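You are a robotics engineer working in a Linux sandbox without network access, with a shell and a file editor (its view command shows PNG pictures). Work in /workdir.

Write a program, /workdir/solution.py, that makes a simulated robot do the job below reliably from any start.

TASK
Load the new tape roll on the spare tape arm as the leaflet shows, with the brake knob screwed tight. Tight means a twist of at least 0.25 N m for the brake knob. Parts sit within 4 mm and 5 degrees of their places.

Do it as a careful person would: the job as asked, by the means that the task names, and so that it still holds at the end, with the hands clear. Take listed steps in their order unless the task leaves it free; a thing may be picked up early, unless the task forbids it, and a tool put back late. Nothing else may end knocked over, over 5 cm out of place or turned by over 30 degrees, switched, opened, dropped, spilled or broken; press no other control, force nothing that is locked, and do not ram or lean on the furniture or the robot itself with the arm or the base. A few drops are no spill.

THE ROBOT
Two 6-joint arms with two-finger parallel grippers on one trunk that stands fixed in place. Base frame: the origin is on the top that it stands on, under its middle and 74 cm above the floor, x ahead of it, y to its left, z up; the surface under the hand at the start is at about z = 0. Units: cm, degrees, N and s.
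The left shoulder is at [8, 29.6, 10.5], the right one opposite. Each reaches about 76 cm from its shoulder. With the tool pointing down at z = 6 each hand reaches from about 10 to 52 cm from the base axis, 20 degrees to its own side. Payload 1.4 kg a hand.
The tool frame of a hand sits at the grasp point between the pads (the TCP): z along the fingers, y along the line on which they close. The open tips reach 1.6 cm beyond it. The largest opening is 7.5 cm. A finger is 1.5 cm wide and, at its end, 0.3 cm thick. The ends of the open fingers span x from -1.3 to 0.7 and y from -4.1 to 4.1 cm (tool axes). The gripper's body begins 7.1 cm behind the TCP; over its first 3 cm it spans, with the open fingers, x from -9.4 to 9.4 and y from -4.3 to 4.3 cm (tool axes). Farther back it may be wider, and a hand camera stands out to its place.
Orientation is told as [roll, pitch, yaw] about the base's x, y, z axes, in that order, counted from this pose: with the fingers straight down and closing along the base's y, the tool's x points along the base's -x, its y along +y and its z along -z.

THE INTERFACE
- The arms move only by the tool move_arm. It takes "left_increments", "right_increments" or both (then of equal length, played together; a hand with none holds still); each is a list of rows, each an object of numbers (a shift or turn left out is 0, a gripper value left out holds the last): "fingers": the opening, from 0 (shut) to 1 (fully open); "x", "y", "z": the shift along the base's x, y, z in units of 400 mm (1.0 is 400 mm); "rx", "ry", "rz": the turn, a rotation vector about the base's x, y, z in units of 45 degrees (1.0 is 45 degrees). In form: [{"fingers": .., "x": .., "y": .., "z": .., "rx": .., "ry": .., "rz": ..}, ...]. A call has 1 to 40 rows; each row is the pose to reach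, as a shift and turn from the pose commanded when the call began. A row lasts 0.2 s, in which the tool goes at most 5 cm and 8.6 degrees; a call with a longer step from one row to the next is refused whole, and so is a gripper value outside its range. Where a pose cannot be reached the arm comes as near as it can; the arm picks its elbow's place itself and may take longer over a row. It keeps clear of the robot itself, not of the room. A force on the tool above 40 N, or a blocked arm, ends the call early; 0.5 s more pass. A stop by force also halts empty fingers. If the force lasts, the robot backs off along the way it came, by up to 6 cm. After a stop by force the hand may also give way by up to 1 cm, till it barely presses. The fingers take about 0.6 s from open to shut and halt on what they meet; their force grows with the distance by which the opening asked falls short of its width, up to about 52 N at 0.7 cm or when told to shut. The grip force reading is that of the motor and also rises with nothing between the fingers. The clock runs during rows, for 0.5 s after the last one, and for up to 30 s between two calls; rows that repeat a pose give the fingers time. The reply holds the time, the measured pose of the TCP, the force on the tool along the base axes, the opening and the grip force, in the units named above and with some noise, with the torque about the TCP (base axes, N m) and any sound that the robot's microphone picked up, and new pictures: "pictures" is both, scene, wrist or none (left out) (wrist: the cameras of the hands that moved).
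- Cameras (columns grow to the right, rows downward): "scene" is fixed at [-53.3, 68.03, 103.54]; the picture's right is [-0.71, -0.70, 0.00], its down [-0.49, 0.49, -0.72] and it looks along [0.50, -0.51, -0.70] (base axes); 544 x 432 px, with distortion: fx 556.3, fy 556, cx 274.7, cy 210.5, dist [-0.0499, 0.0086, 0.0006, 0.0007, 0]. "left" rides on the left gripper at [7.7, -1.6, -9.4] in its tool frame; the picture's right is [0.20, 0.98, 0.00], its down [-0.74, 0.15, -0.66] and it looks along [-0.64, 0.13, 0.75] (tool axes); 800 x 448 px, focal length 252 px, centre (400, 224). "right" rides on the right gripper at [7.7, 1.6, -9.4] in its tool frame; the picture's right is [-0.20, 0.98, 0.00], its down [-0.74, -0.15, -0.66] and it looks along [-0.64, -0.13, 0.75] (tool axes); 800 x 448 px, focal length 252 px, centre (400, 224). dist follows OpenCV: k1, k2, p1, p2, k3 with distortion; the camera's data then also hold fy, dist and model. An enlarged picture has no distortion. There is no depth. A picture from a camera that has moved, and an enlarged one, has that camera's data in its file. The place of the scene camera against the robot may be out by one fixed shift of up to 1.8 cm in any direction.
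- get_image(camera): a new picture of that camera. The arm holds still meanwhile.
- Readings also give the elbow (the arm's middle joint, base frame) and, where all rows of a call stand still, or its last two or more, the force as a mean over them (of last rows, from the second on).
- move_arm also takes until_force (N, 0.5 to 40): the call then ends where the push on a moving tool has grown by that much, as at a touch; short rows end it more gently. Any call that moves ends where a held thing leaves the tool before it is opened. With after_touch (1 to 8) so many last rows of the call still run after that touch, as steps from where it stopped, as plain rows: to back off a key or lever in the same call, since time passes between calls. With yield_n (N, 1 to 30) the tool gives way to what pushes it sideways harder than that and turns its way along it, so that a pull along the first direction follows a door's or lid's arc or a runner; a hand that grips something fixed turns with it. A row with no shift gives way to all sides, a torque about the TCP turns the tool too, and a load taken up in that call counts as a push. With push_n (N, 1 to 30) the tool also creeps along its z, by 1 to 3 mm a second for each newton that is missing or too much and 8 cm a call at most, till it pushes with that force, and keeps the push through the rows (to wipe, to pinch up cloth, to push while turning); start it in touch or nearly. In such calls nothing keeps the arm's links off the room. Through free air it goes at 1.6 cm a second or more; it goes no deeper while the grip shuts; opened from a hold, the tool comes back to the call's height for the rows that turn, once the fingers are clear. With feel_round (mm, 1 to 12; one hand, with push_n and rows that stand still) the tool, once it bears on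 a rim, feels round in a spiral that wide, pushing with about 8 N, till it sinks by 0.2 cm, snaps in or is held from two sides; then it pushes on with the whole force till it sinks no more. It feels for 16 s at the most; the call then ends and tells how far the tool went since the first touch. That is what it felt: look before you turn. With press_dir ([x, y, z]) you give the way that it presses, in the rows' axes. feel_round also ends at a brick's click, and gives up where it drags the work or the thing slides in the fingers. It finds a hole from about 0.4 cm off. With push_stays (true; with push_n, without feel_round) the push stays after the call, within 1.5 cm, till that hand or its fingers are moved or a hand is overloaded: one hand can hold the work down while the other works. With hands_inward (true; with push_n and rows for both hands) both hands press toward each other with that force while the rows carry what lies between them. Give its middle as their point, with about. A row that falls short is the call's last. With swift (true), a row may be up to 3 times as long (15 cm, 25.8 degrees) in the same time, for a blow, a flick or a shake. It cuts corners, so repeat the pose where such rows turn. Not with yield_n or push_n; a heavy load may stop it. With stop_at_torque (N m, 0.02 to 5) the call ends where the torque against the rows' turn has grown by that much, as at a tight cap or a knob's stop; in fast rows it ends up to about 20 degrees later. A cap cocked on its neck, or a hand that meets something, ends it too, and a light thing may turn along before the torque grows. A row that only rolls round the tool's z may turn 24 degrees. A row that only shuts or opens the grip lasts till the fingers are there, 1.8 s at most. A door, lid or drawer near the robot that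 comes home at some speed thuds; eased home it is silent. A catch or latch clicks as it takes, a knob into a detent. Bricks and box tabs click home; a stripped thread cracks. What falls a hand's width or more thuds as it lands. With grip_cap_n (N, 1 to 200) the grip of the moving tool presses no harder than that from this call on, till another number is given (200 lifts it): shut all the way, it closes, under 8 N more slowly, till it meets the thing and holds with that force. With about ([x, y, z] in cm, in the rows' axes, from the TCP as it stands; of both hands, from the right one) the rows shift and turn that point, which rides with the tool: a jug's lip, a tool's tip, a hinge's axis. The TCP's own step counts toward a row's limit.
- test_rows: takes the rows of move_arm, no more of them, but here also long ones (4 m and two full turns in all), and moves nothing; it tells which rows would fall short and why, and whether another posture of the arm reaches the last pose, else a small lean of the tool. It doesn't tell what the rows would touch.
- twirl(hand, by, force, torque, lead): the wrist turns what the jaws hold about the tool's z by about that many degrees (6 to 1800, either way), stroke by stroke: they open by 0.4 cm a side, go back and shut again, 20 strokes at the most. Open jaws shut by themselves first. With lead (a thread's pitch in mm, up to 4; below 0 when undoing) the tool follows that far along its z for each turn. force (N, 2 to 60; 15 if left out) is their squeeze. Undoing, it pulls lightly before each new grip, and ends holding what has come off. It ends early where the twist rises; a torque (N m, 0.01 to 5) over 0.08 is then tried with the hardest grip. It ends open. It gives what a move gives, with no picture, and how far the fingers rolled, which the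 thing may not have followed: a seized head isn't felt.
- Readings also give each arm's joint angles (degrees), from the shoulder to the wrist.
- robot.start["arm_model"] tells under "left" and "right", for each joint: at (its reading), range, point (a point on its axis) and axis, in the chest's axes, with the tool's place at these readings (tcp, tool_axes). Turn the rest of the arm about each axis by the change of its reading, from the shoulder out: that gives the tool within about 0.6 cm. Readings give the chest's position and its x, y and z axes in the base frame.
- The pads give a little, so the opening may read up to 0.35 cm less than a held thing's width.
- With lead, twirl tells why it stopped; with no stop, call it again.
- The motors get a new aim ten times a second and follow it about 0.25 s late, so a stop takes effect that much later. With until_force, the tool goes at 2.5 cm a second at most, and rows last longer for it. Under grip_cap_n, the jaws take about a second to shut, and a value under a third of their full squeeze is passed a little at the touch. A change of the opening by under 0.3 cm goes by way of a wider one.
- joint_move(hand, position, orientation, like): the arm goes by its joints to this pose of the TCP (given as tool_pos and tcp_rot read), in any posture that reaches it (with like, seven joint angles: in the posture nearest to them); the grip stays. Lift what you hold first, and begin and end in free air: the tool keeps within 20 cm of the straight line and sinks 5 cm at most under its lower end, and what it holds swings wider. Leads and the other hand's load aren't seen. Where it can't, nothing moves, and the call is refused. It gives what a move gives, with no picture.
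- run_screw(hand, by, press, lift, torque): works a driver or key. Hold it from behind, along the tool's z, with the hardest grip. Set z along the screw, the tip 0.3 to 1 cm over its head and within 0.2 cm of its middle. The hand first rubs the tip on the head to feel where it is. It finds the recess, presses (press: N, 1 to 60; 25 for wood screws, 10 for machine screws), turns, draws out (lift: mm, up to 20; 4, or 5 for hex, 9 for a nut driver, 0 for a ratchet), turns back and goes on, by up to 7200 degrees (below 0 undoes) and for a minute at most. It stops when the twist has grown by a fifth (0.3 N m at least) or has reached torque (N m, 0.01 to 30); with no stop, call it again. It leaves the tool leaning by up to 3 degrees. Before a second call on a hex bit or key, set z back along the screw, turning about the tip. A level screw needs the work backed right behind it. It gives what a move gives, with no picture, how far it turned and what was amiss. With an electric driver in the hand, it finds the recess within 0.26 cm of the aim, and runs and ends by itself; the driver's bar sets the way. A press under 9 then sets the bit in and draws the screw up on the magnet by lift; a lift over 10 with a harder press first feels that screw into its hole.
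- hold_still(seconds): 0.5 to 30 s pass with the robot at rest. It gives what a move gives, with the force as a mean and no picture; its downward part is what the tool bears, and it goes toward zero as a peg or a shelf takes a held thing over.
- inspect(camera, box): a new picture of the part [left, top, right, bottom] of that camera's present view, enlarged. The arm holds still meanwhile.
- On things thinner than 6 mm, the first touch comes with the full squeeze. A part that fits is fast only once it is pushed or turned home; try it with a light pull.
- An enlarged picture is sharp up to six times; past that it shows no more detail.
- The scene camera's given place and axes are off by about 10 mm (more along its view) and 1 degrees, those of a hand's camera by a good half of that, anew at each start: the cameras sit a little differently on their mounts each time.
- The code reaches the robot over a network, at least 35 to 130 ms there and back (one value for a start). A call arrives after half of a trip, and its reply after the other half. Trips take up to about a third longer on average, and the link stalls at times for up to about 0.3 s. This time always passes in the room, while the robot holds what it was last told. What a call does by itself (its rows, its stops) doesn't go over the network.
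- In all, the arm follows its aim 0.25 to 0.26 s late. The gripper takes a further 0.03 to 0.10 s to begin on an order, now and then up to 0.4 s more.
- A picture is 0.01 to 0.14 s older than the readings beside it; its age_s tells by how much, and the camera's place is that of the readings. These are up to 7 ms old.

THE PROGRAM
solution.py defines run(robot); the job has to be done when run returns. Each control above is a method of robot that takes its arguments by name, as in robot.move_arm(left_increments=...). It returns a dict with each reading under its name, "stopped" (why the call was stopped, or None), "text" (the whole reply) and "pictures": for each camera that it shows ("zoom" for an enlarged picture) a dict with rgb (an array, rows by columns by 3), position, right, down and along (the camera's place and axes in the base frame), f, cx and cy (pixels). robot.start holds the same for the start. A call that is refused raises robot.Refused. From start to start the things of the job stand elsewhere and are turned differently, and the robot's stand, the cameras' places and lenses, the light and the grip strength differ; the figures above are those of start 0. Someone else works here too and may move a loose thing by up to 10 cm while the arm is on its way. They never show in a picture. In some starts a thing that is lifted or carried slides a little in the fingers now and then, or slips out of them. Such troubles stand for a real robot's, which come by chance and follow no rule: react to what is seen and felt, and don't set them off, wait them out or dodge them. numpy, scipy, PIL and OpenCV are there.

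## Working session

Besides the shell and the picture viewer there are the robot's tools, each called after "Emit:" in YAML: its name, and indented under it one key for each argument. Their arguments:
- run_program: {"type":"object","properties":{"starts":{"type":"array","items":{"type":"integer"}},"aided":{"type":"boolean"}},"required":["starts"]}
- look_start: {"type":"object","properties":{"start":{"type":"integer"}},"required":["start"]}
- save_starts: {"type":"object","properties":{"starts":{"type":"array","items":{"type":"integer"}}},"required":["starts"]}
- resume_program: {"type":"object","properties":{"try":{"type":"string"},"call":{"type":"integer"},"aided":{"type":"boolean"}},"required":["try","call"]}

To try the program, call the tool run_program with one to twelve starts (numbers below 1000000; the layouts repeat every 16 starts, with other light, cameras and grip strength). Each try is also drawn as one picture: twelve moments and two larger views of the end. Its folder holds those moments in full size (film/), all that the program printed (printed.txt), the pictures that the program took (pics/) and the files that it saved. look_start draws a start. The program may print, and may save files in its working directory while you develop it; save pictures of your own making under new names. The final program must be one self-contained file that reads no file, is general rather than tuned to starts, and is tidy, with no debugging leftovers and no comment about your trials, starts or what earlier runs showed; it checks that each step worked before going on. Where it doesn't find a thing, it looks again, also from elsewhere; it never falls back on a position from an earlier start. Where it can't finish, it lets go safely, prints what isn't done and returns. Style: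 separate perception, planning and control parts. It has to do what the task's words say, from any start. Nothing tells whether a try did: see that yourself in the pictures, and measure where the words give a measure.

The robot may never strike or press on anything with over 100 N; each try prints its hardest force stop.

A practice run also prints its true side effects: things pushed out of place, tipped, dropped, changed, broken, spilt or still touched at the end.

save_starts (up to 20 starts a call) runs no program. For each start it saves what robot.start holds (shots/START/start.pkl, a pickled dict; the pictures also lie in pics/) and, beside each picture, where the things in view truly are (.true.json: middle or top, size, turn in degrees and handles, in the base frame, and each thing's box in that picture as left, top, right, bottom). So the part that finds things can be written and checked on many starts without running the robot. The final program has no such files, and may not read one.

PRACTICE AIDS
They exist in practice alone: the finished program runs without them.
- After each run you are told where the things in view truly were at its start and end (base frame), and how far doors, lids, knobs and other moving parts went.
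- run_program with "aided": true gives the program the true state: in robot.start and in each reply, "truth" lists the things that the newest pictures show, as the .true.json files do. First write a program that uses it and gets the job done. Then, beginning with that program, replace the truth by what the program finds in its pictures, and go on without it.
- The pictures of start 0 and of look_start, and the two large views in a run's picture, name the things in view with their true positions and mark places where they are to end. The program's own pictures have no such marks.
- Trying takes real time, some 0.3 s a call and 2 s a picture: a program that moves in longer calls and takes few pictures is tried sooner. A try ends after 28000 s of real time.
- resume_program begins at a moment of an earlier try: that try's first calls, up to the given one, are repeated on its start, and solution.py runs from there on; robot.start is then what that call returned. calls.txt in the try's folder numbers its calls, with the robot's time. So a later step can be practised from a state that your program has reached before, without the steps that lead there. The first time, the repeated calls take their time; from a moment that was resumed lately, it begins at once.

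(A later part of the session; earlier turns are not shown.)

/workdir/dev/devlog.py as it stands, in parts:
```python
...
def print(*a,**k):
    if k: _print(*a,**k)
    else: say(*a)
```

```bash
cd /workdir && cat src/e_control.py src/f_looking.py
```

```text
# ======================================================================================
# Control: moving the arms and taking pictures
# ======================================================================================

DITHER = np.radians([0.6, 1.0, -1.0, 1.0, 0.8, 0.7])


class Stopped(Setback):
    """The robot ended a move early."""


class Arm:
    """Drives one arm through postures (as its motors read them) and keeps track of its command."""

    def __init__(self, rig, hand):
        self.rig, self.world, self.hand = rig, rig.world, hand
        self.chain = self.world.chain[hand]
        self.aim = self.world.q[hand].copy()    # the posture it is told to have
        self.sag = np.zeros(6)                  # what a load adds to that
        self.opening = FULL_GAP

    def load(self):
        return next(iter(self.world.on(self.hand)), None)

    def pose(self):
        """Where the tool truly is."""
        return self.world.pose(self.hand)

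    def resting(self):
        """The posture it would come to if its joints had no friction."""
        return self.aim + self.sag

    def aimed_pose(self):
        return self.world.arm(self.hand, self.resting())[0]

    def postures(self, poses):
        q, margin = self.world.posture(self.hand, np.asarray(poses), self.resting())
        if np.min(margin) < 0:
            raise Setback(f"the {self.hand} arm cannot reach there")
        return q

    def play(self, postures, **options):
        """One row for each posture."""
        for first in range(0, len(postures), 40):
            aims = np.asarray(postures[first:first + 40]) - self.sag
            start, poses = self.chain.forward(self.aim)[0], self.chain.forward(aims)[0]
            steps = np.c_[(poses - start)[:, :3, 3] / 40, turn_of(poses[:, :3, :3] @ start[:3, :3].T) / (45 * DEG)]
            rows = [dict(zip(("x", "y", "z", "rx", "ry", "rz"), step), fingers=self.opening / FULL_GAP)
                    for step in steps.tolist()]
            reply = self.rig.call("move_arm", **{self.hand + "_increments": rows}, **options)
            cut_short = reply["stopped"] or "out of reach" in reply["text"]
            self.aim = self.world.q[self.hand].copy() if cut_short else aims[-1]
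            self.rig.check_loads()
            if cut_short:
                raise Stopped(f"the {self.hand} arm stopped: {reply['stopped'] or 'out of reach'}")

    def glide(self, postures, pace=3.5, **options):
        """Through the postures by joint moves, at `pace` cm a row at most, easing in and out."""
        corners = [self.resting(), *postures]
        dense = np.vstack([corners[0], *(np.linspace(a, b, 31)[1:] for a, b in zip(corners, corners[1:]))])
        poses = self.chain.forward(dense)[0]
        swing = length(turn_of(poses[1:, :3, :3] @ np.swapaxes(poses[:-1, :3, :3], 1, 2)))
        way = np.maximum(length(np.diff(poses[:, :3, 3], axis=0)), swing / (1.9 * DEG))
        rows = np.r_[0, np.cumsum(way / pace + 1e-9)]
        speed = np.minimum(np.arange(1, int(rows[-1]) + 4), 3.0)
        progress = np.cumsum(np.minimum(speed, speed[::-1]) if len(speed) > 5 else np.ones(len(speed)))
        self.play(np.array([np.interp(progress / progress[-1] * rows[-1], rows, column) for column in dense.T]).T,
                  **options)

    def travel(self, goal):
        if np.abs(goal - self.resting()).max() > 3 * DEG:
            self.glide(find_way(self.world, self.hand, goal), 2.5 if self.load() else 4.0)

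    def travel_to(self, pose, place):
        q, margin = posture_for(self.world, self.hand, pose, place)
        if margin < 0:
            raise Setback(f"the {self.hand} arm cannot reach there")
        self.glide(find_way(self.world, self.hand, q), 2.5 if self.load() else 4.0)

    def slide(self, pose, pace=1.0, **options):
        """Take the tool straight to a true pose."""
        self.glide(self.postures(between(self.aimed_pose(), pose, 6)), pace, **options)

    def withdraw(self, pose):
        """Take the tool straight toward a true pose, as far as the arm reaches."""
        q, margin = self.world.posture(self.hand, between(self.aimed_pose(), pose, 12), self.resting())
        reachable = q[np.minimum.accumulate(margin) > 0]
        if len(reachable):
            self.glide(reachable, 1.0)

    def settle(self, strength=1.6):
        """Shake the friction out of the joints with a fading dither, and learn where the arm rests."""
        fade = strength * np.r_[np.linspace(1, 0, 9) * (-1) ** np.arange(9), 0]
        self.play(self.resting() + fade[:, None] * DITHER)
        if self.load():
            self.sag = self.world.q[self.hand] - self.aim
        else:
            self.aim, self.sag = self.world.q[self.hand].copy(), np.zeros(6)

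    def relax(self):
        """Aim at where the arm is, so that it neither bears nor presses."""
        self.sag = np.zeros(6)
        self.glide([self.world.q[self.hand]])

    def set_fingers(self, opening):
        self.opening = opening
        self.play([self.resting()] * 5)

    def grips(self, name):
        return abs(self.world.gap[self.hand] - THINGS[name].grip_width) < 0.6


class Rig:
    """The robot, with every reply passed on to the filter."""

    def __init__(self, robot):
        self.robot, self.reply = robot, robot.start
        self.world = World(robot.start)
        self.arms = {hand: Arm(self, hand) for hand in HANDS}
        self.tints = {hand: [] for hand in HANDS}
        self.misses = Counter()     # how many views in a row did not show a loose part where it should be

    def call(self, control, **arguments):
        try:
            self.reply = getattr(self.robot, control)(**arguments)
        except self.robot.Refused as refusal:
            raise Setback(f"{control} was refused: {refusal}") from refusal
        self.world.read(self.reply)
        return self.reply

    def check_loads(self):
        for arm in self.arms.values():
            name = arm.load()
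            if name and self.world.gap[arm.hand] < THINGS[name].grip_width - 1.2:
                self.world.lose(name)
                arm.sag = np.zeros(6)
                raise Setback(f"the {THINGS[name].title} slipped out of the fingers")

    def tint(self, hand):
        return np.median(self.tints[hand], axis=0) if self.tints[hand] else 1.0

    def wide_view(self, hand, learn_tint=False):
        picture = self.robot.get_image(camera=hand)["pictures"][hand]
        tint = table_tint(self.world, View(hand, picture, self.reply)) if learn_tint else None
        if tint is not None:
            self.tints[hand].append(tint)
        return View(hand, picture, self.reply, self.tint(hand))

    def close_view(self, hand, points):
        """An enlarged picture of some points; None if the camera does not face them."""
        whole = View(hand, self.robot.start["pictures"][hand], self.reply)
        seen = carry(inverse(self.world.pose(whole.camera)), points)
        pixels = whole.project(seen[seen[:, 2] > 3])
        if not whole.inside(pixels).any():
            return None
        low, high = np.clip([pixels.min(0), pixels.max(0)], 0, whole.size)
        half = whole.size / 2 * np.clip(((high - low + 12) / whole.size).max(), 1 / 6, 1)
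        middle = np.clip((low + high) / 2, half, whole.size - half)
        reply = self.robot.inspect(camera=hand, box=np.r_[middle - half, middle + half].round().astype(int).tolist())
        return View(hand, reply["pictures"]["zoom"], self.reply, self.tint(hand))


# ======================================================================================
# The job: looking
# ======================================================================================

def extent(world, name, margin=0.6):
    """Points that enclose a thing (of the tape arm: its spindle and what lies round its foot)."""
    thing = THINGS[name]
    if name == "arm":
        local = np.vstack([ring(4.0 + margin, 0, 8), ring(margin, SPINDLE_TIP + margin, 4)])
    else:
        local = np.vstack([ring(thing.radius + margin, z, 12) for z in (-margin, thing.height + margin)])
    return carry(world.pose(name), local)


def study(rig, hand, names, any_turn=False):
    """Enlarge some things in a hand's camera and refine them; tells for each what `track` found."""
    view = rig.close_view(hand, np.vstack([extent(rig.world, name) for name in names]))
    return [view and track(rig.world, view, name, any_turn) for name in names]


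def study_load(rig, arm, observer=None):
    """Measure how a part sits in the fingers, where it may have slid since the last look."""
    world, name = rig.world, arm.load()
    pads = inverse(world.value[name]) @ shift(z=FINGERTIP / 2)
    for allowance in (1, 4):
        world.loosen(name, allowance * SLIDE, pads)
        if any([study(rig, hand, [name], any_turn=allowance > 1)[0] for hand in (arm.hand, observer) if hand]):
            return
    arm.set_fingers(0)
    raise Setback(f"the {THINGS[name].title} does not show in the fingers")


def glance(rig, hand, learn_tint=False):
    """Check what is known against a wide view, and find anew what has been moved on the table."""
    world, view = rig.world, rig.wide_view(hand, learn_tint)
    track(world, view, hand)
    for name, quality in [(name, track(world, view, name)) for name in world.parent]:
        if quality:
            rig.misses[name] = 0
        elif quality == 0 and name in world.on(None):
            before = world.save()
            if not world.stands(name) or locate(world, [view], [name]):
                world.restore(before)
                rig.misses[name] += 1
    view.slopes.clear()
    return view


def raise_hands(rig):
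    """Draw low hands back and up before anything is known of what stands about."""
    low = [arm for arm in rig.arms.values() if arm.pose()[2, 3] < SPINDLE_TIP + 6]
    for arm in low:
        arm.slide(shift(-6, 0, 8) @ arm.aimed_pose() @ nudge(np.r_[0, 0, 0, 0, -15 * DEG, 0]), 2.0)
    for arm in low:
        arm.glide([RAISED], 4.0)


def tour(rig, postures):
    """Take each arm through some postures; yields its hand at each of them."""
    for hand, arm in rig.arms.items():
        for posture in postures:
            arm.travel(posture)
            yield hand
        arm.travel(WATCH)


def survey(rig):
    """Look over the whole table from above, find the things and calibrate both arms on them."""
    world = rig.world
    raise_hands(rig)
    views = [glance(rig, hand, learn_tint=True) for hand in tour(rig, SURVEY)]
    locate(world, views, ("roll", "disc", "arm", "hub", "knob"))
    calibrate(world, views)
    world.read(rig.reply)


def examine(rig, name, places, postures):
    """Look closely, from many sides, at places where a part may lie."""
    reach = (THINGS[name].size + 2) * np.vstack([np.eye(3), -np.eye(3)])
    close_views = [[rig.close_view(hand, place + reach) for place in places] for hand in tour(rig, postures)]
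    for place, views in zip(places, zip(*close_views)):
        if name not in rig.world.parent and any(views):
            locate_fallen(rig.world, [view for view in views if view], name, place)


def search(rig, name):
    """Look for a lost thing all over the table; if it does not show, again from elsewhere."""
    world, views = rig.world, []
    world.lose(name)
    rig.misses[name] = 0
    for postures in (SURVEY, SURVEY_AGAIN):
        views += [glance(rig, hand) for hand in tour(rig, postures)]
        if name == "arm":
            locate(world, views, [name])
        elif places := likely_places(world, views, name)[:3]:
            world.read(rig.reply)
            examine(rig, name, places, postures)
        world.read(rig.reply)
        if name in world.parent:
            return


def watch_spindle(rig, hand, radius, heights, others=None, across=None):
    """Bring a hand's camera to where it sees a stretch of the spindle from the side."""
    points = carry(rig.world.pose("arm"), np.vstack([ring(radius, z, 6) for z in heights]))
    rig.arms[hand].travel(viewpoint(rig.world, hand, points, 22 * DEG, others, across))
    glance(rig, hand)


def study_spindle(rig, hand):
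    """Refine a camera against the tape arm and what is on it already."""
    return any(study(rig, hand, ["arm", *rig.world.on("arm")]))


def measure_seat(rig, name, hands):
    """Measure a part that was let go on the spindle."""
    world = rig.world
    for allowance in (1, 3):
        world.loosen(name, allowance * ON_SPINDLE)
        if any([study(rig, hand, [name], any_turn=True)[0] for hand in hands]):
            return
    world.lose(name)
    raise Setback(f"the {THINGS[name].title} does not show on the spindle")


def study_stack(rig):
    """Look at the loaded spindle from the side and measure once more the parts that show there."""
    world = rig.world
    hand = min(HANDS, key=lambda hand: off_axis(world, frame(world.arm(hand)[1][0])))
    watch_spindle(rig, hand, THINGS["disc"].radius, (WASHER_TOP, SPINDLE_TIP))
    study_spindle(rig, hand)
    for name in ORDER[1:]:
        world.loosen(name, ON_SPINDLE / 2)
        study(rig, hand, [name], any_turn=True)


def sits_at(world, name, height):
    """Whether a part is on the spindle, upright, and no higher than `height`."""
    if world.parent.get(name) != "arm":
        return False
    pose = world.value[name]
    return length(pose[:2, 3]) < 0.35 and pose[2, 3] < height + 0.3 and lean(pose) < 3.5 * DEG
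```

```bash
cd /workdir && cat src/g_handling.py src/h_job.py
```

```text
# ======================================================================================
# The job: handling
# ======================================================================================

TIGHT = 0.5         # N m beyond the joints' friction: twice what the task asks
THREAD_TURNS = (THREAD_START - THINGS["knob"].seat) / THREAD_PITCH


def stand_back(rig):
    """Take the empty hands out of the way, the higher one first."""
    for arm in sorted(rig.arms.values(), key=lambda arm: -arm.pose()[2, 3]):
        if not arm.load():
            arm.opening = FULL_GAP
            arm.travel(WATCH)


def reach_for(rig, grip):
    """Bring the open fingers round a part, guided by close looks."""
    world, arm, name = rig.world, rig.arms[grip.hand], grip.name
    expected = world.pose(name)

    def look(any_turn):
        if world.parent[name] is None:
            world.loosen(name, 0.3 * (ON_TABLE if world.stands(name) else ANY_WAY))
        if not study(rig, grip.hand, [name], any_turn)[0]:
            world.lose(name)
            raise Setback(f"the {THINGS[name].title} is not where it was")

    arm.opening = grip.opening()
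    arm.travel_to(grip.approach(world, expected), expected)
    arm.settle()
    before = {other: world.pose(other)[:3, 3] for other in world.parent}
    glance(rig, grip.hand)
    look(any_turn=True)
    if any(length(world.pose(other)[:3, 3] - place) > 1.5 for other, place in before.items()):
        raise Setback("something has been moved")
    arm.slide(grip.approach(world, world.pose(name)))
    arm.slide(grip.pose(world.pose(name)) @ shift(z=-0.4), until_force=18)
    arm.settle(1.0)
    look(any_turn=False)
    arm.slide(shift(z=-0.2) @ grip.pose(world.pose(name)))


def close_on(rig, grip):
    arm = rig.arms[grip.hand]
    arm.set_fingers(0)
    if not arm.grips(grip.name):
        rig.world.lose(grip.name)
        raise Setback(f"the fingers missed the {THINGS[grip.name].title}")


def take(rig, grip):
    """Pick a part up and lift it clear."""
    world, arm, name = rig.world, rig.arms[grip.hand], grip.name
    reach_for(rig, grip)
    close_on(rig, grip)
    place = world.pose(name)
    world.hand_over(name, grip.hand, np.r_[[0.25] * 3, 3 * DEG, 3 * DEG, 4 * DEG])
    arm.slide(shift(z=3.0) @ grip.pose(place))
    arm.slide(grip.lifted(world, place))
    arm.settle()
    study_load(rig, arm)


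def wiggle(size):
    """Twists that go round twice in a circle that widens and closes again, with a slight rocking."""
    a = np.linspace(0, 4 * np.pi, 28)[1:, None]
    rocking = 4 * DEG * np.c_[np.cos(a / 2), np.sin(a / 2), 0 * a]
    return size * np.sin(a / 4) * np.c_[np.cos(a), np.sin(a), 0 * a, rocking]


def lower(rig, grip, place, slack):
    """Lower the held part until it stops, wiggling it past whatever it catches on.

    True if it stopped within `slack` above `place`.
    """
    world, arm = rig.world, rig.arms[grip.hand]

    def height():
        return (world.pose(grip.name) - place)[2, 3]

    aim, wiggles = height(), 0
    while True:
        before, aim = height(), aim - 0.7
        arm.slide(carrying_pose(world, grip, shift(z=aim) @ place), 0.4)
        if height() < -1.0:
            return False
        if before - height() > 0.25 or height() - aim < 0.8:
            continue
        if height() > slack:
            study_load(rig, arm)
        if height() < slack or wiggles == 2:
            return height() < slack
        wiggles += 1
        arm.play(arm.postures([carrying_pose(world, grip, shift(z=aim) @ place @ nudge(twist))
                               for twist in wiggle(0.35 * wiggles)]))
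        aim = min(aim + 0.7, height())


def let_go(rig, grip, parent):
    """Open the fingers without dragging the part, and draw them out."""
    world, arm, name = rig.world, rig.arms[grip.hand], grip.name
    arm.relax()
    world.hand_over(name, parent, np.r_[0.1, 0.1, 0.1, DEG, DEG, 4 * DEG])
    arm.set_fingers(THINGS[name].grip_width + (0.8 if grip.hold().offset else 2.0))
    arm.withdraw(grip.approach(world, world.pose(name)))


def put_down(rig, grip, spot):
    """Set the held part down on the table at the pose `spot`.  If that leans, it has to be looked for afterwards."""
    world, arm, name = rig.world, rig.arms[grip.hand], grip.name
    arm.travel_to(carrying_pose(world, grip, shift(z=tallest(world) + 3) @ spot), spot)
    arm.settle()
    glance(rig, grip.hand)
    study_load(rig, arm)
    if clearance(world, grip.hand, arm.postures([carrying_pose(world, grip, spot)]), floor=None)[0] < 0.5:
        raise Setback("the place on the table is no longer free")
    arm.slide(carrying_pose(world, grip, shift(z=1.0) @ spot))
    if not lower(rig, grip, spot, 0.8):
        raise Setback(f"the {THINGS[name].title} did not come down on the table")
    let_go(rig, grip, None)
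    if lean(spot) > 10 * DEG:
        world.lose(name)
        return
    x, y, _ = world.pose(name)[:3, 3]
    world.put(name, None, shift(x, y) @ spin(heading(world.pose(name))), 0.4 * ON_TABLE)
    if not study(rig, grip.hand, [name], any_turn=True)[0]:
        world.lose(name)
        raise Setback(f"the {THINGS[name].title} does not stand where it was put")


def line_up(rig, grip, height):
    """Hold the part over the spindle until both cameras agree that it is on the axis."""
    world, arm, observer = rig.world, rig.arms[grip.hand], other_hand(grip.hand)
    for _ in range(4):
        arm.slide(carrying_pose(world, grip, on_spindle(world, height)))
        arm.settle(1.2)
        sighted = [study_spindle(rig, hand) for hand in (grip.hand, observer)]
        study_load(rig, arm, observer)
        miss = inverse(on_spindle(world, height)) @ world.pose(grip.name)
        if any(sighted) and length(miss[:2, 3]) < THINGS[grip.name].aim and lean(miss) < 1.2 * DEG:
            return


def mount(rig, grip):
    """Lower the held part onto the spindle, let go and see how it sits.  The knob is started on its thread."""
    world, arm, observer = rig.world, rig.arms[grip.hand], other_hand(grip.hand)
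    name, thing, rest = grip.name, THINGS[grip.name], REST[grip.name]
    arm.travel_to(carrying_pose(world, grip, on_spindle(world, HOVER)), world.pose("arm"))
    arm.settle()
    way = arm.postures([carrying_pose(world, grip, on_spindle(world, z)) for z in np.linspace(HOVER, rest, 3)])
    watch_spindle(rig, observer, min(thing.radius, 5), (thing.seat, HOVER + 0.7 * thing.height), way,
                  (world.pose("arm") - world.pose((grip.hand, "mount")))[:3, 3])
    study_load(rig, arm, observer)
    for _ in range(4):
        line_up(rig, grip, thing.capture + 0.6)
        if lower(rig, grip, on_spindle(world, rest), min(0.35 * (thing.capture - rest), 0.9)):
            break
        arm.slide(carrying_pose(world, grip, on_spindle(world, thing.capture + 1.2)), 0.5)
    else:
        raise Setback(f"the {thing.title} does not go onto the spindle")
    if name == "knob":
        turned_grip = replace(grip, azimuth=grip.azimuth - START_STEPS * STEP)
        arm.glide(arm.postures([carrying_pose(world, replace(grip, azimuth=azimuth), on_spindle(world, rest - 0.7))
                                for azimuth in np.linspace(grip.azimuth, turned_grip.azimuth, 5)]), 2.0)
        grip = turned_grip
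    let_go(rig, grip, "arm")
    measure_seat(rig, name, (observer, grip.hand))
    if not sits_at(world, name, rest):
        raise Setback(f"the {thing.title} does not sit right")
    world.hold_to(name, shift(z=rest), (0.1, 0.1, 0.1 if name == "knob" else 0.05, 0.5 * DEG, 0.5 * DEG))


class Screwing:
    """Turns the knob stroke by stroke, with the hand swinging round the spindle."""

    def __init__(self, rig):
        self.rig, self.world = rig, rig.world
        self.grip, self.reach = plan_strokes(rig.world)
        self.arm = rig.arms[self.grip.hand]
        self.idle_twists = []

    def pose(self, turn, press=0.0):
        grip = replace(self.grip, azimuth=self.grip.azimuth + turn)
        return grip.pose(on_spindle(self.world, self.world.value["knob"][2, 3] - press))

    def position(self):
        """How far the hand has truly swung from the middle of its arc."""
        return heading(self.arm.pose() @ inverse(self.pose(0)))

    def swing(self, turn, press=0.0, pace=4.0, **options):
        now = heading(self.arm.aimed_pose() @ inverse(self.pose(0)))
        arc = [self.pose(angle, press) for angle in np.linspace(now, turn, 13)[1:]]
        self.arm.glide(self.arm.postures(arc), pace, **options)

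    def twist(self):
        """The torque with which the knob resists being turned clockwise, joint friction included."""
        reply, hand = self.rig.reply, self.grip.hand
        lever = (self.arm.pose() - self.world.pose("arm"))[:3, 3] / 100
        return reply[hand + "_wrist_torque"][2] + np.cross(lever, reply[hand + "_wrist_force"])[2]

    def regrip(self, turn):
        self.arm.set_fingers(THINGS["knob"].grip_width + 1.6)
        self.swing(turn)
        close_on(self.rig, self.grip)

    def stroke(self, sense, press):
        """One stroke, clockwise if `sense` is 1.  True if the knob resisted before its end."""
        self.regrip(sense * self.reach)
        start, resisted = self.position(), False
        try:
            self.swing(-sense * self.reach, press, 2.5, **({"stop_at_torque": 0.3} if sense > 0 else {}))
            self.idle_twists += [self.twist()] * (sense > 0)
        except Stopped:
            resisted = True
        turn = self.position() - start
        self.world.turn("knob", turn)
        self.world.value["knob"] = shift(z=turn / (2 * np.pi) * THREAD_PITCH) @ self.world.value["knob"]
        return resisted

    def measure(self):
        """The knob's height as the camera sees it, with the fingers open in the middle of their arc."""
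        self.arm.set_fingers(self.grip.opening())
        self.swing(0.0)
        self.arm.settle(1.0)
        study_spindle(self.rig, self.grip.hand)
        self.world.loosen("knob", (0.02, 0.02, 0.3, 0.5 * DEG, 0.5 * DEG, 0))
        if not study(self.rig, self.grip.hand, ["knob"], any_turn=True)[0]:
            raise Setback("the brake knob does not show between the fingers")
        return self.world.value["knob"][2, 3]

    def run_down(self):
        """Screw the knob down until it resists.  False if it does not follow the thread."""
        strokes = int(np.ceil(2 * np.pi / self.reach))      # for two turns
        height = self.world.value["knob"][2, 3]
        for _ in range(int(THREAD_TURNS)):
            press = 0.6 if height > THREAD_START - 0.12 else 0.15
            if any(self.stroke(1, press) for _ in range(strokes)):
                return True
            height = self.measure()
        return False

    def pull_tight(self):
        """Go on in small steps until the measured twist is high enough; returns it."""
        friction = max(np.median(self.idle_twists), 0) if self.idle_twists else 0.2
        twists = []
        for _ in range(3):
            self.regrip(self.reach / 2)
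            for turn in np.arange(self.reach / 2, -self.reach, -4 * DEG)[1:]:
                self.arm.play(self.arm.postures([self.pose(turn)] * 2))
                twists.append(self.twist() - friction)
                if min(twists[-3:]) > TIGHT and len(twists) >= 3:
                    self.arm.relax()
                    return min(twists[-3:])
            self.arm.relax()
        raise Setback("the brake knob does not get tight")

    def undo(self):
        """Screw the knob back up until it is loose."""
        turns = max(THREAD_START - self.world.value["knob"][2, 3], 0) / THREAD_PITCH
        for _ in range(int((turns + 1) * np.pi / self.reach)):
            self.stroke(-1, 0.0)

    def begin(self):
        stand_back(self.rig)
        reach_for(self.rig, self.grip)

    def end(self):
        self.arm.set_fingers(self.grip.opening())
        self.swing(0.0)
        self.arm.withdraw(self.grip.approach(self.world, self.world.pose("knob")))
        stand_back(self.rig)


def tighten(rig):
    """Screw the knob down on the disc and tighten it; returns the measured twist, or None if it stops too high."""
    screwing = Screwing(rig)
    screwing.begin()
    seated = screwing.run_down() and screwing.measure() < THINGS["knob"].seat + 0.3
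    twist = screwing.pull_tight() if seated else None
    screwing.end()
    return twist


def unscrew(rig):
    screwing = Screwing(rig)
    screwing.begin()
    screwing.undo()
    screwing.end()


# ======================================================================================
# The job: the order of the steps, and what to do after a setback
# ======================================================================================

MOST_STEPS = 60
MOST_REPEATS = 6    # of one and the same setback
MOST_MISSES = 3     # views in a row without a part, after which it is searched for


def back_out(arm):
    """Open empty fingers and draw them back from among the things."""
    world = arm.world
    arm.relax()
    arm.set_fingers(min(max(arm.opening, world.gap[arm.hand] + 1.0), FULL_GAP))
    by_spindle = "arm" in world.parent and off_axis(world, arm.pose()) < 10
    rise = (SPINDLE_TIP if by_spindle else tallest(world)) + 4 - arm.pose()[2, 3]
    if rise > 0:
        arm.withdraw(arm.pose() @ shift(z=-1.1 * rise))


def put_away(rig, arm):
    """Leave a held part on the nearest free place, as nearly upright as can be."""
    world, name = rig.world, arm.load()
    rise = HOVER - THINGS[name].span(world.pose(name))[0]
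    if rise > 0.5 and off_axis(world, world.pose(name)) < THINGS[name].radius + 1:
        arm.slide(shift(z=rise) @ arm.aimed_pose(), 0.5)
    stand_back(rig)
    put_down(rig, *plan_set_down(world, name))


def lay_down(rig, arm):
    """The last resort with a held part: straight down until it touches, and let go there."""
    name = arm.load()
    depth = THINGS[name].span(rig.world.pose(name))[0] + 1.5
    with suppress(Stopped):
        arm.slide(shift(z=-depth) @ arm.aimed_pose(), 0.5, until_force=8)
    rig.world.lose(name)
    back_out(arm)


def recover(rig):
    """Get both hands empty and clear."""
    for unload in (put_away, put_away, put_away, lay_down, lay_down):
        try:
            for arm in sorted(rig.arms.values(), key=lambda arm: arm.load() is not None):
                if arm.load():
                    unload(rig, arm)
                else:
                    back_out(arm)
            stand_back(rig)
            return
        except Setback as setback:
            print(f"While clearing the hands: {setback}.")


class Job:
    """Picks each step from the state that the things are seen to be in."""

    def __init__(self, rig):
        self.rig, self.world = rig, rig.world
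        self.failed = []        # grips that did not work out
        self.twist = None       # with which the knob was pulled tight

    def to_mount(self):
        return list(dropwhile(lambda name: sits_at(self.world, name, REST[name]), ORDER))

    def astray(self):
        """The parts that are neither standing on the table nor on the spindle in their turn, highest first."""
        to_mount, world = self.to_mount(), self.world
        astray = [name for name in to_mount if name in world.parent
                  and not world.stands(name) and (name != to_mount[0] or world.parent[name] != "arm")]
        return sorted(astray, key=lambda name: -THINGS[name].middle(world.pose(name))[2])

    @contextmanager
    def holding(self, grip):
        """Take a part.  The grip counts as failed unless that, and what is then done with the part, works out."""
        if grip.name == "knob" and self.world.parent["knob"] == "arm":
            self.twist = None
            if self.world.value["knob"][2, 3] < THREAD_START + 0.3:
                unscrew(self.rig)
        self.failed.append(grip)
        take(self.rig, grip)
        yield
        self.failed.pop()

    def rescue(self, name):
        """Take a part from wherever it is and leave it on a free place; failing that, a part that crowds it."""
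        for part in (name, *crowding(self.world, name)):
            if grip := plan_rescue(self.world, part, self.failed):
                with self.holding(grip):
                    put_away(self.rig, self.rig.arms[grip.hand])
                return
        raise Setback(f"no hand can take the {THINGS[name].title} where it lies")

    def set_aside(self, name):
        """Move a standing part to a free place from which one hand can mount it."""
        plan = plan_relay(self.world, name, self.failed)
        if not plan:
            return self.rescue(name)
        at_table, at_spot, spot = plan
        with self.holding(at_table):
            put_down(self.rig, at_spot, spot)

    def fit(self, name):
        """Bring a part onto the spindle, or at least to where one hand can do that."""
        plan = plan_transfer(self.world, name, self.failed)
        if not plan:
            return self.set_aside(name)
        at_start, at_spindle = plan
        with self.holding(at_start):
            mount(self.rig, at_spindle)

    def fasten(self):
        self.twist = tighten(self.rig)
        if self.twist is None:
            print("The brake knob did not follow its thread; setting it on anew.")
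            self.fit("knob")

    def find_things(self):
        """Look for whatever is not known or no longer shows; gives the things that stay unseen."""
        if not self.world.parent:
            survey(self.rig)
        for name in THINGS:
            if name not in self.world.parent or (name in self.world.on(None) and self.rig.misses[name] >= MOST_MISSES):
                search(self.rig, name)
        return [name for name in THINGS if name not in self.world.parent]

    def step(self):
        """Do what is due next.  True once the whole job has been seen to be done."""
        unseen = self.find_things()
        if "arm" not in unseen and (astray := self.astray()):
            self.rescue(astray[0])
        elif unseen:
            raise Setback(f"the {THINGS[unseen[0]].title} is not to be seen")
        elif to_mount := self.to_mount():
            if blocking := in_the_way(self.world, to_mount[0]):
                self.set_aside(blocking[0])
            else:
                self.fit(to_mount[0])
        elif self.twist is None:
            self.fasten()
        else:
            study_stack(self.rig)
            return not self.to_mount()
        return False

    def carry_out(self):
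        setbacks = Counter()
        for _ in range(MOST_STEPS):
            try:
                done = self.step()
                stand_back(self.rig)
                if done:
                    return
            except Setback as setback:
                print(f"Setback: {setback}.")
                recover(self.rig)
                setbacks[str(setback)] += 1
                if setbacks[str(setback)] > MOST_REPEATS:
                    return

    def report(self):
        undone = [f"the {THINGS[name].title} is not in its place" for name in self.to_mount()]
        if self.twist is None:
            undone.append("the brake knob is not tight")
        if undone:
            return f"Not done: {'; '.join(undone)}."
        return f"Done: all four parts are in their places, and the brake knob took {self.twist:.2f} N m."


def run(robot):
    job = Job(Rig(robot))
    try:
        job.carry_out()
    except Exception as error:      # whatever it was, the hands must still be emptied safely
        print(f"Giving up after {error!r}.")
        recover(job.rig)
    print(job.report())
```

```bash
cd /workdir && cat dev/devlog.py && cat dev/replay.py && ls runs | tail -30 && cat dev/show.sh build.py dev/edit.py
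```

```text
import pickle,time,sys,traceback,copy
np.set_printoptions(precision=2,suppress=True,linewidth=200)
class Log:
    def __init__(s,robot):
        s.r=robot;s.start=robot.start;s.Refused=robot.Refused;s.f=open('log.pkl','wb');s.n=0;s.truth={};s.put('start',{},robot.start);s.t=0
    def put(s,n,k,r):
        r=dict(r);r['pictures']={c:dict(p,rgb=cv2.imencode('.jpg',p['rgb'][...,::-1],[cv2.IMWRITE_JPEG_QUALITY,98,cv2.IMWRITE_JPEG_SAMPLING_FACTOR,cv2.IMWRITE_JPEG_SAMPLING_FACTOR_444])[1],bgr=True) for c,p in r.get('pictures',{}).items()}
        for t in r.get('truth') or []: s.truth[t['name'].split()[-1]]=t
        pickle.dump((n,k,r),s.f);s.f.flush()
    def __getattr__(s,n):
        if n.startswith('__'): raise AttributeError(n)
        def f(**k):
            r=getattr(s.r,n)(**k);s.n+=1;s.put(n,k,r);s.t=r.get('time_s',s.t)
            odd=[l for l in r['text'].split('\n') if not l.startswith(('head pan','left_','right_','time_s','chest','left joints','right joints'))]
            if odd and n not in('inspect','get_image'): note('!',odd)
            return r
        return f
DETAIL=open('detail.txt','w')
def note(*a):
    print(f'[{RIG[0].robot.n} {RIG[0].robot.t:.0f}s]',*a,file=DETAIL,flush=True)
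_print=print
def say(*a):
    _print(f'[{RIG[0].robot.n}]',*a);note('**',*a)
_track,_match=track,match_outline
VIEWS=open('views.pkl','wb');LAST=[];STATES=open('states.pkl','wb')
def match_outline(w,v,k,*a):
    m=_match(w,v,k,*a);LAST.append(m);return m
def track(w,v,key,*a,**k):
    LAST.clear();r=_track(w,v,key,*a,**k);ms=[m for m in LAST if m]
    if ms:
        m=max(ms,key=lambda m:m.quality)
        if RIG[0].robot.n>23 and key not in HANDS: note(f'      {v.hand} x{v.focal/251.6:.1f} {key} {bool(r)} n{m.count} q{m.quality:.2f}',m.twist[:3],np.degrees(m.twist[3:]))
        pickle.dump(dict(n=RIG[0].robot.n,hand=v.hand,key=key,ok=r,q_=m.quality,value=w.value,parent=w.parent,q=w.q,gap=w.gap,tint=RIG[0].tint(v.hand),focal=v.focal),VIEWS);VIEWS.flush()
    return r
RIG=[]
_Rig=Rig
def Rig(robot):
    RIG.append(_Rig(Log(robot)));return RIG[0]
def tell(name):
    rig=RIG[0];w=rig.world
    if name not in w.parent or 'arm' not in w.parent: return f'{name} lost'
    t=rig.robot.truth.get(name);P=w.pose(name);A=w.pose('arm')
    c=carry(P,[(0,0,THINGS[name].height/2)])[0]-A[:3,3]
    return f"{name}@{w.parent[name]} {c} lean {lean(P)/DEG:.1f}"+(f" | truth {t['centre']} {t['tilt']}" if t else '')
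def feel(arm):
    r=arm.rig.reply;h=arm.hand;D=arm.pose();A=arm.aimed_pose()
    return f'z {D[2,3]:.2f} lag {(D-A)[:3,3]} {np.degrees(turn_of(D[:3,:3]@A[:3,:3].T))} F {r[h+"_wrist_force"]} M {r[h+"_wrist_torque"]} gap {r[h+"_finger_gap"]}'
def snapshot(tag):
    rig=RIG[0];w=rig.world
    pickle.dump(dict(n=rig.robot.n,tag=tag,w=(w.value,w.parent,w.covariance,w.q,w.gap),tints=rig.tints,reply=dict(rig.reply,pictures={}),arms={h:(a.aim,a.sag,a.opening) for h,a in rig.arms.items()}),STATES);STATES.flush()
def short(x):
    if isinstance(x,Grip): return f'<{x.name} {x.hand} t{x.tilt/DEG:.0f} s{x.side} a{x.azimuth/DEG:.0f}>'
    if isinstance(x,np.ndarray) and x.shape==(4,4): return f'{x[:3,3]} l{lean(x)/DEG:.0f}'
    if isinstance(x,Arm): return x.hand
    return str(x) if isinstance(x,(str,int,float,bool)) else ''
def traced(f,owner=None):
    def g(*a,**k):
        name=next((x.name if isinstance(x,Grip) else x for x in a if isinstance(x,Grip) or isinstance(x,str) and x in THINGS),None)
        if name is None: name=next((x.load() for x in a if isinstance(x,Arm)),None)
        if f.__name__ in('fit','tighten','recover','search','rescue','put_away'): snapshot(f.__name__)
        note('>',f.__name__,*map(short,a))
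        try: r=f(*a,**k)
        except Setback as e: note('X',f.__name__,e);raise
        if owner: note('<',f.__name__,short(r),'twist %.2f'%a[0].twist(),feel(a[0].arm),tell('knob'))
        else: note('<',f.__name__,short(r),tell(name) if name else '')
        return r
    return g
for _n in 'tighten unscrew study_stack lay_down recover search take reach_for put_down mount line_up lower let_go study_load measure_seat put_away'.split(): globals()[_n]=traced(globals()[_n])
for _n in 'fit rescue set_aside'.split(): setattr(Job,_n,traced(getattr(Job,_n)))
for _n in 'stroke measure pull_tight undo'.split(): setattr(Screwing,_n,traced(getattr(Screwing,_n),True))
_slide=Arm.slide
def slide(s,*a,**k):
    _slide(s,*a,**k)
    if s.load(): note('    slide',feel(s))
Arm.slide=slide
_survey=survey
def survey(rig):
    _survey(rig)
    for n in THINGS: note(tell(n))
    if 'arm' in rig.world.parent: note('spindle',rig.world.pose('arm')[:3,3],heading(rig.world.pose('arm'))/DEG)
_lf=locate_fallen
FALLEN=open('fallen.pkl','wb')
def locate_fallen(w,views,name,place):
    pickle.dump(dict(w=(w.value,w.parent,w.covariance,w.q,w.gap),name=name,place=place,truth=RIG[0].robot.truth.get(name),views=[dict(vars(v),rgb=cv2.imencode('.png',np.clip(v.rgb*.7,0,255).astype(np.uint8))[1],slopes={},reply=dict(v.reply,pictures={})) for v in views]),FALLEN);FALLEN.flush()
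    note('> locate_fallen',name,place,len(views));_lf(w,views,name,place);note('< locate_fallen',tell(name))
def print(*a,**k):
    if k: _print(*a,**k)
    else: say(*a)
import pickle,cv2,numpy as np,sys
sys.path.insert(0,'/workdir/dev')
import core as C
from viz import *
def stream(path):
    with open(path,'rb') as f:
        while True:
            try: yield pickle.load(f)
            except EOFError: return
def dec(r):
    return dict(r,pictures={c:dict(p,rgb=np.ascontiguousarray(cv2.imdecode(p['rgb'],-1)[...,::-1 if p.get('bgr') else 1])) for c,p in r.get('pictures',{}).items()})
class Run:
    def __init__(s,d):
        s.log=list(stream(f'/workdir/runs/{d}/log.pkl'));s.views=list(stream(f'/workdir/runs/{d}/views.pkl'));s.start=dec(s.log[0][2])
    def at(s,n):
        v=[v for v in s.views if v['n']==n][-1]
        w=C.World(s.start);w.value,w.parent,w.q,w.gap=v['value'],v['parent'],v['q'],v['gap']
        r=dec(s.log[n][2]);p=list(r['pictures'].values())[0]
        return w,C.View(v['hand'],p,None,v['tint'])
    def truth(s,n):
        T={}
        for _,_,r in s.log[:n+1]:
            for t in r.get('truth') or []: T[t['name'].split()[-1]]=t
        return T
if __name__=='__main__':
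    R=Run(sys.argv[1]);ims=[]
    for n in map(int,sys.argv[3:]):
        w,v=R.at(n);im=overlay(C,w,v,list(w.parent),1);cv2.putText(im,str(n),(5,20),0,.7,(255,255,255),2);ims.append(im)
    sheet(ims,sys.argv[2])
015_start28
015_start30
015_start31
016_start32
016_start33
017_start22
018_start22
019_start4
019_start6
020_start4
020_start6
020_start7
021_start4
021_start6
022_start34
022_start35
022_start36
022_start37
022_start38
022_start39
022_start40
022_start41
023_start5
023_start7
023_start8
023_start9
024_start11
024_start2
024_start21
024_start24
#!/bin/bash
# show.sh RUN FROM TO [all]
awk -v a=$2 -v b=$3 '{n=substr($1,2)+0; if(n>=a&&n<=b)print}' /workdir/runs/$1/detail.txt | ( if [ -z "$4" ]; then grep -v "^\[[0-9]* [0-9]*s\]       " | grep -v "slide z"; else cat; fi ) | cut -c1-${W:-190}
import glob,sys,os
os.chdir('/workdir')
src=''.join(open(f).read() for f in sorted(glob.glob('src/*.py'))).rstrip()+'\n'
open('dev/core.py','w').write(src)
if len(sys.argv)>1:
    open('solution.py','w').write(src if sys.argv[1]=='final' else src+''.join('\n'+open(f'dev/{n}.py').read() for n in sys.argv[1:]))
def sub(p,*pairs):
    p='/workdir/src/'+p;s=open(p).read()
    for a,b in pairs:
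        assert s.count(a)==1,(p,a,s.count(a))
        s=s.replace(a,b)
    open(p,'w').write(s)
def swap(p,start,end,new):
    p='/workdir/src/'+p;s=open(p).read()
    i=s.index(start);j=s.index(end,i) if end else len(s)
    open(p,'w').write(s[:i]+new+s[j:])
```

```bash
cd /workdir && cp -r src tmp/src_024 && cat > tmp/armstat.py <<'E'
import re,glob,numpy as np
rows=[]
for d in sorted(glob.glob('runs/02[2-4]*')):
    for l in open(d+'/detail.txt'):
        m=re.match(r'\[(\d+) \d+s\]\s+(\w+) x([\d.]+) (\w+) (\w+) n(\d+) q([\d.]+) \[(.*?)\] \[(.*?)\]',l)
        if m: rows.append((d,int(m[1]),m[2],float(m[3]),m[4],m[5]=='True',int(m[6]),float(m[7]),np.linalg.norm(np.array(m[8].split(),float)),np.linalg.norm(np.array(m[9].split(),float))))
for key in ('arm','hub','roll','disc','knob'):
    r=[x for x in rows if x[4]==key and x[3]>1.05]
    q=np.array([x[7] for x in r]);n=np.array([x[6] for x in r]);t=np.array([x[8] for x in r]);ok=np.array([x[5] for x in r])
    print(key,len(r),'ok',ok.sum(),'q pct',np.percentile(q,[1,5,25,50,75]).round(2),'n pct',np.percentile(n,[5,25,50,75]),'t pct',np.percentile(t[ok],[50,90,99,100]).round(2))
for x in rows:
    if x[4]=='arm' and x[3]>1.05 and x[5] and (x[8]>0.3 or x[7]<0.6): print(x)
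E
python tmp/armstat.py; W=200 dev/show.sh 024_start24 178 186 all
```

```text
arm 155 ok 149 q pct [0.43 0.56 0.69 0.79 0.85] n pct [23.7 30.  40.  95. ] t pct [0.09 0.22 0.37 0.51]
hub 313 ok 290 q pct [0.01 0.49 0.86 0.9  0.94] n pct [ 31.  87.  99. 108.] t pct [0.14 0.31 0.56 0.69]
roll 305 ok 296 q pct [0.09 0.73 0.84 0.88 0.94] n pct [ 78.2 110.  164.  193. ] t pct [0.06 0.21 0.36 0.5 ]
disc 1777 ok 1774 q pct [0.74 0.81 0.86 0.9  0.93] n pct [ 41.  84.  99. 107.] t pct [0.14 0.3  0.56 1.22]
knob 942 ok 527 q pct [0.06 0.11 0.32 0.65 0.79] n pct [ 33.  93. 131. 144.] t pct [0.12 0.31 0.72 1.34]
('runs/022_start34', 45, 'left', 3.0, 'arm', True, 68, 0.8, np.float64(0.3056141357987225), np.float64(0.2567099530598687))
('runs/022_start35', 92, 'left', 1.9, 'arm', True, 28, 0.59, np.float64(0.20688160865577201), np.float64(0.40024992192379))
('runs/022_start36', 198, 'left', 1.8, 'arm', True, 40, 0.57, np.float64(0.11916375287812984), np.float64(0.44147480109288234))
('runs/022_start38', 208, 'right', 1.8, 'arm', True, 38, 0.76, np.float64(0.3661966684720111), np.float64(0.4558508528016592))
('runs/022_start39', 45, 'right', 3.1, 'arm', True, 75, 0.79, np.float64(0.3733630940518894), np.float64(0.20615528128088303))
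('runs/022_start40', 233, 'left', 1.6, 'arm', True, 43, 0.56, np.float64(0.2720294101747089), np.float64(0.5016971197844372))
('runs/022_start40', 262, 'left', 1.7, 'arm', True, 43, 0.56, np.float64(0.1452583904633395), np.float64(0.25179356624028343))
('runs/022_start40', 291, 'left', 1.6, 'arm', True, 33, 0.57, np.float64(0.15524174696260026), np.float64(0.21840329667841554))
('runs/022_start40', 300, 'left', 1.6, 'arm', True, 32, 0.56, np.float64(0.1979898987322333), np.float64(0.24859605789312106))
('runs/023_start5', 119, 'left', 1.9, 'arm', True, 31, 0.74, np.float64(0.31080540535840107), np.float64(0.3891015291668744))
('runs/023_start8', 162, 'right', 1.8, 'arm', True, 39, 0.57, np.float64(0.048989794855663564), np.float64(0.0670820393249937))
('runs/024_start21', 105, 'right', 3.4, 'arm', True, 45, 0.51, np.float64(0.11445523142259596), np.float64(0.23790754506740638))
('runs/024_start24', 153, 'right', 1.8, 'arm', True, 40, 0.55, np.float64(0.05916079783099616), np.float64(0.19646882704388502))
('runs/024_start24', 183, 'left', 2.6, 'arm', True, 39, 0.64, np.float64(0.5141984052872977), np.float64(0.5688585061331156))
[178 312s]       right x2.2 disc True n95 q0.93 [-0.   -0.01  0.  ] [-0.15  0.01  0.  ]
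[178 312s] < study_load  disc@right [ 0.53  0.65 10.8 ] lean 3.6 | truth [26.5, -4.3, 10.8] 4
[178 312s] < lower  disc@right [ 0.53  0.65 10.8 ] lean 3.6 | truth [26.5, -4.3, 10.8] 4
[179 315s]     slide z 13.31 lag [0.05 0.   0.07] [ 0.45 -0.4  -0.04] F [-1.5, -2.4, -2.4] M [0.03, -0.06, 0.0] gap 4.11
[179 315s] > line_up  <disc right t20 s1 a52> 10.299999999999999
[180 316s]     slide z 13.21 lag [0.11 0.01 0.58] [ 0.53 -0.46 -0.12] F [0.8, 2.5, 2.4] M [-0.07, 0.02, -0.05] gap 4.11
[182 319s]       right x1.8 arm True n38 q0.65 [0.04 0.02 0.05] [ 0.15  0.1  -0.03]
[182 319s]       right x1.8 roll True n97 q0.92 [-0.01 -0.07  0.02] [-0.01 -0.16  0.07]
[183 319s]       left x2.6 arm True n39 q0.64 [-0.12  0.14 -0.48] [0.36 0.44 0.02]
[183 319s]       left x2.6 roll False n138 q0.23 [-0.06 -0.01  0.05] [-0.   -0.04 -0.01]
[183 319s] > study_load  right left
[184 319s]       right x2.2 disc True n96 q0.91 [ 0.    0.01 -0.01] [ 0.06 -0.02 -0.01]
[185 319s]       left x3.7 disc False n82 q0.06 [ 0.01 -0.01  0.06] [-0.11  0.01  0.03]
[185 319s] < study_load  disc@right [ 0.04  0.06 11.38] lean 0.1 | truth [26.0, -4.9, 11.3] 0
[185 319s] < line_up  disc@right [ 0.04  0.06 11.38] lean 0.1 | truth [26.0, -4.9, 11.3] 0
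[185 319s] > lower  <disc right t20 s1 a52> [25.1  -4.86  8.29] l0 0.4899999999999995
[186 321s]     slide z 12.16 lag [-0.03 -0.08  0.13] [-0.17  0.08  0.05] F [2.2, 1.4, 0.8] M [-0.03, 0.04, 0.01] gap 4.11
```

```bash
cd /workdir && grep -h "\] ! " runs/0[12]*/detail.txt | sed 's/^\[[0-9]* [0-9]*s\] ! //' | sed 's/[0-9.]\+/N/g' | sort | uniq -c | sort -rn | head -30 | cut -c1-330
```

```text
    257 ['head pan, tilt: [-N, N]']
     18 ['stopped in row N (right hand): the held thing left the tool; the commanded pose is now the measured one']
     12 ['stopped in row N (left hand): the held thing left the tool; the commanded pose is now the measured one']
     11 ['stopped in row N (left hand): the torque grew by the amount asked; the commanded pose is now the measured one']
      9 ['stopped in row N (right hand): the torque grew by the amount asked; the commanded pose is now the measured one']
      8 ["right hand out of reach, approached as far as the arm can: row N (row N: the arm would meet the robot's body; short by N cm and N degrees)"]
      4 ['heard: thud']
      2 ['heard: thud', 'stopped in row N (right hand): the held thing left the tool; the commanded pose is now the measured one']
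      1 ['head pan, tilt: [-N, N]', 'stopped in row N (right hand): the torque grew by the amount asked; the commanded pose is now the measured one']
```

```bash
cd /workdir && cat dev/tip.py dev/settip.sh; grep -l "held thing left" runs/*/detail.txt
```

```text
import os,json
class Finished(BaseException): pass
def upset(rig,job,rng,name,rmin,rmax,height=14,target=0):
    w=rig.world
    grip=plan_transfer(w,name,[])
    grip=grip[0] if grip else plan_rescue(w,name,[])
    take(rig,grip);arm=rig.arms[grip.hand];th=THINGS[name]
    best=None
    for _ in range(200):
        a=rng.uniform(0,2*np.pi);r=rng.uniform(rmin,rmax);b=rng.uniform(0,2*np.pi)
        P=w.pose('arm')@shift(r*np.cos(a),r*np.sin(a),height)@frame(axes=turned(target*DEG*np.array([np.cos(b),np.sin(b),0])))
        g=replace(grip,azimuth=bearing(w,grip.hand,P)+rng.normal()*.3)
        T=carrying_pose(w,g,P);q,m=posture_for(w,grip.hand,T,P)
        if m>5*DEG and clearance(w,grip.hand,q[None],floor=.5)[0]>.8 and outreach(w,grip.hand,q[None])[0]<FRONT: break
    arm.travel(q);arm.settle()
    w.lose(name);arm.set_fingers(FULL_GAP);arm.sag=np.zeros(6)
    recover(rig);rig.robot.truth.pop(name,None);rig.robot.get_image(camera='scene')
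    t=rig.robot.truth.get(name);print('UPSET',name,'r %.1f ->'%r,t and (t['centre'],t['tilt']))
def run(robot):
    plans=json.load(open('/workdir/tmp/tip.json'));k=len(os.listdir('/workdir/tmp/tipcount'));open(f'/workdir/tmp/tipcount/{k}','w')
    rng=np.random.default_rng(int(abs(robot.start['left_tool_pos'][0]*1e4)))
    rig=Rig(robot);survey(rig);job=Job(rig);w=rig.world
    fit=job.fit
    def stop(*a): raise Finished
    for item in plans[k%len(plans)]:
        if item=='finish':
            job.fit=fit;job.__dict__.pop('fasten',None);job.carry_out();print(job.report());return
        job.fasten=stop;job.failed.clear()
        try:
            if isinstance(item,str):
                job.fit=lambda n:(fit(n) if ORDER.index(n)<=ORDER.index(item) else stop())
            else:
                job.fit=lambda n:(stop() if ORDER.index(n)>ORDER.index(item[0]) or n==item[0] and w.stands(n) and plan_transfer(w,n,[]) else fit(n))
                try: upset(rig,job,rng,*item)
                except Setback as e: print('harness:',e);recover(rig)
            job.carry_out();print('GAVE UP',job.report());return
        except Finished:
            rig.robot.get_image(camera='scene')
            if not isinstance(item,str): print('AFTER',tell(item[0]))
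#!/bin/bash
cd /workdir; rm -rf tmp/tipcount; mkdir -p tmp/tipcount; echo "$1" > tmp/tip.json; python build.py devlog tip; python -c "import ast,json;ast.parse(open('solution.py').read());json.load(open('tmp/tip.json'))"
runs/013_start1/detail.txt
runs/013_start3/detail.txt
runs/014_start11/detail.txt
runs/014_start13/detail.txt
runs/014_start8/detail.txt
runs/015_start21/detail.txt
runs/015_start30/detail.txt
runs/022_start38/detail.txt
runs/023_start7/detail.txt
runs/024_start11/detail.txt
runs/024_start2/detail.txt
runs/024_start21/detail.txt
```

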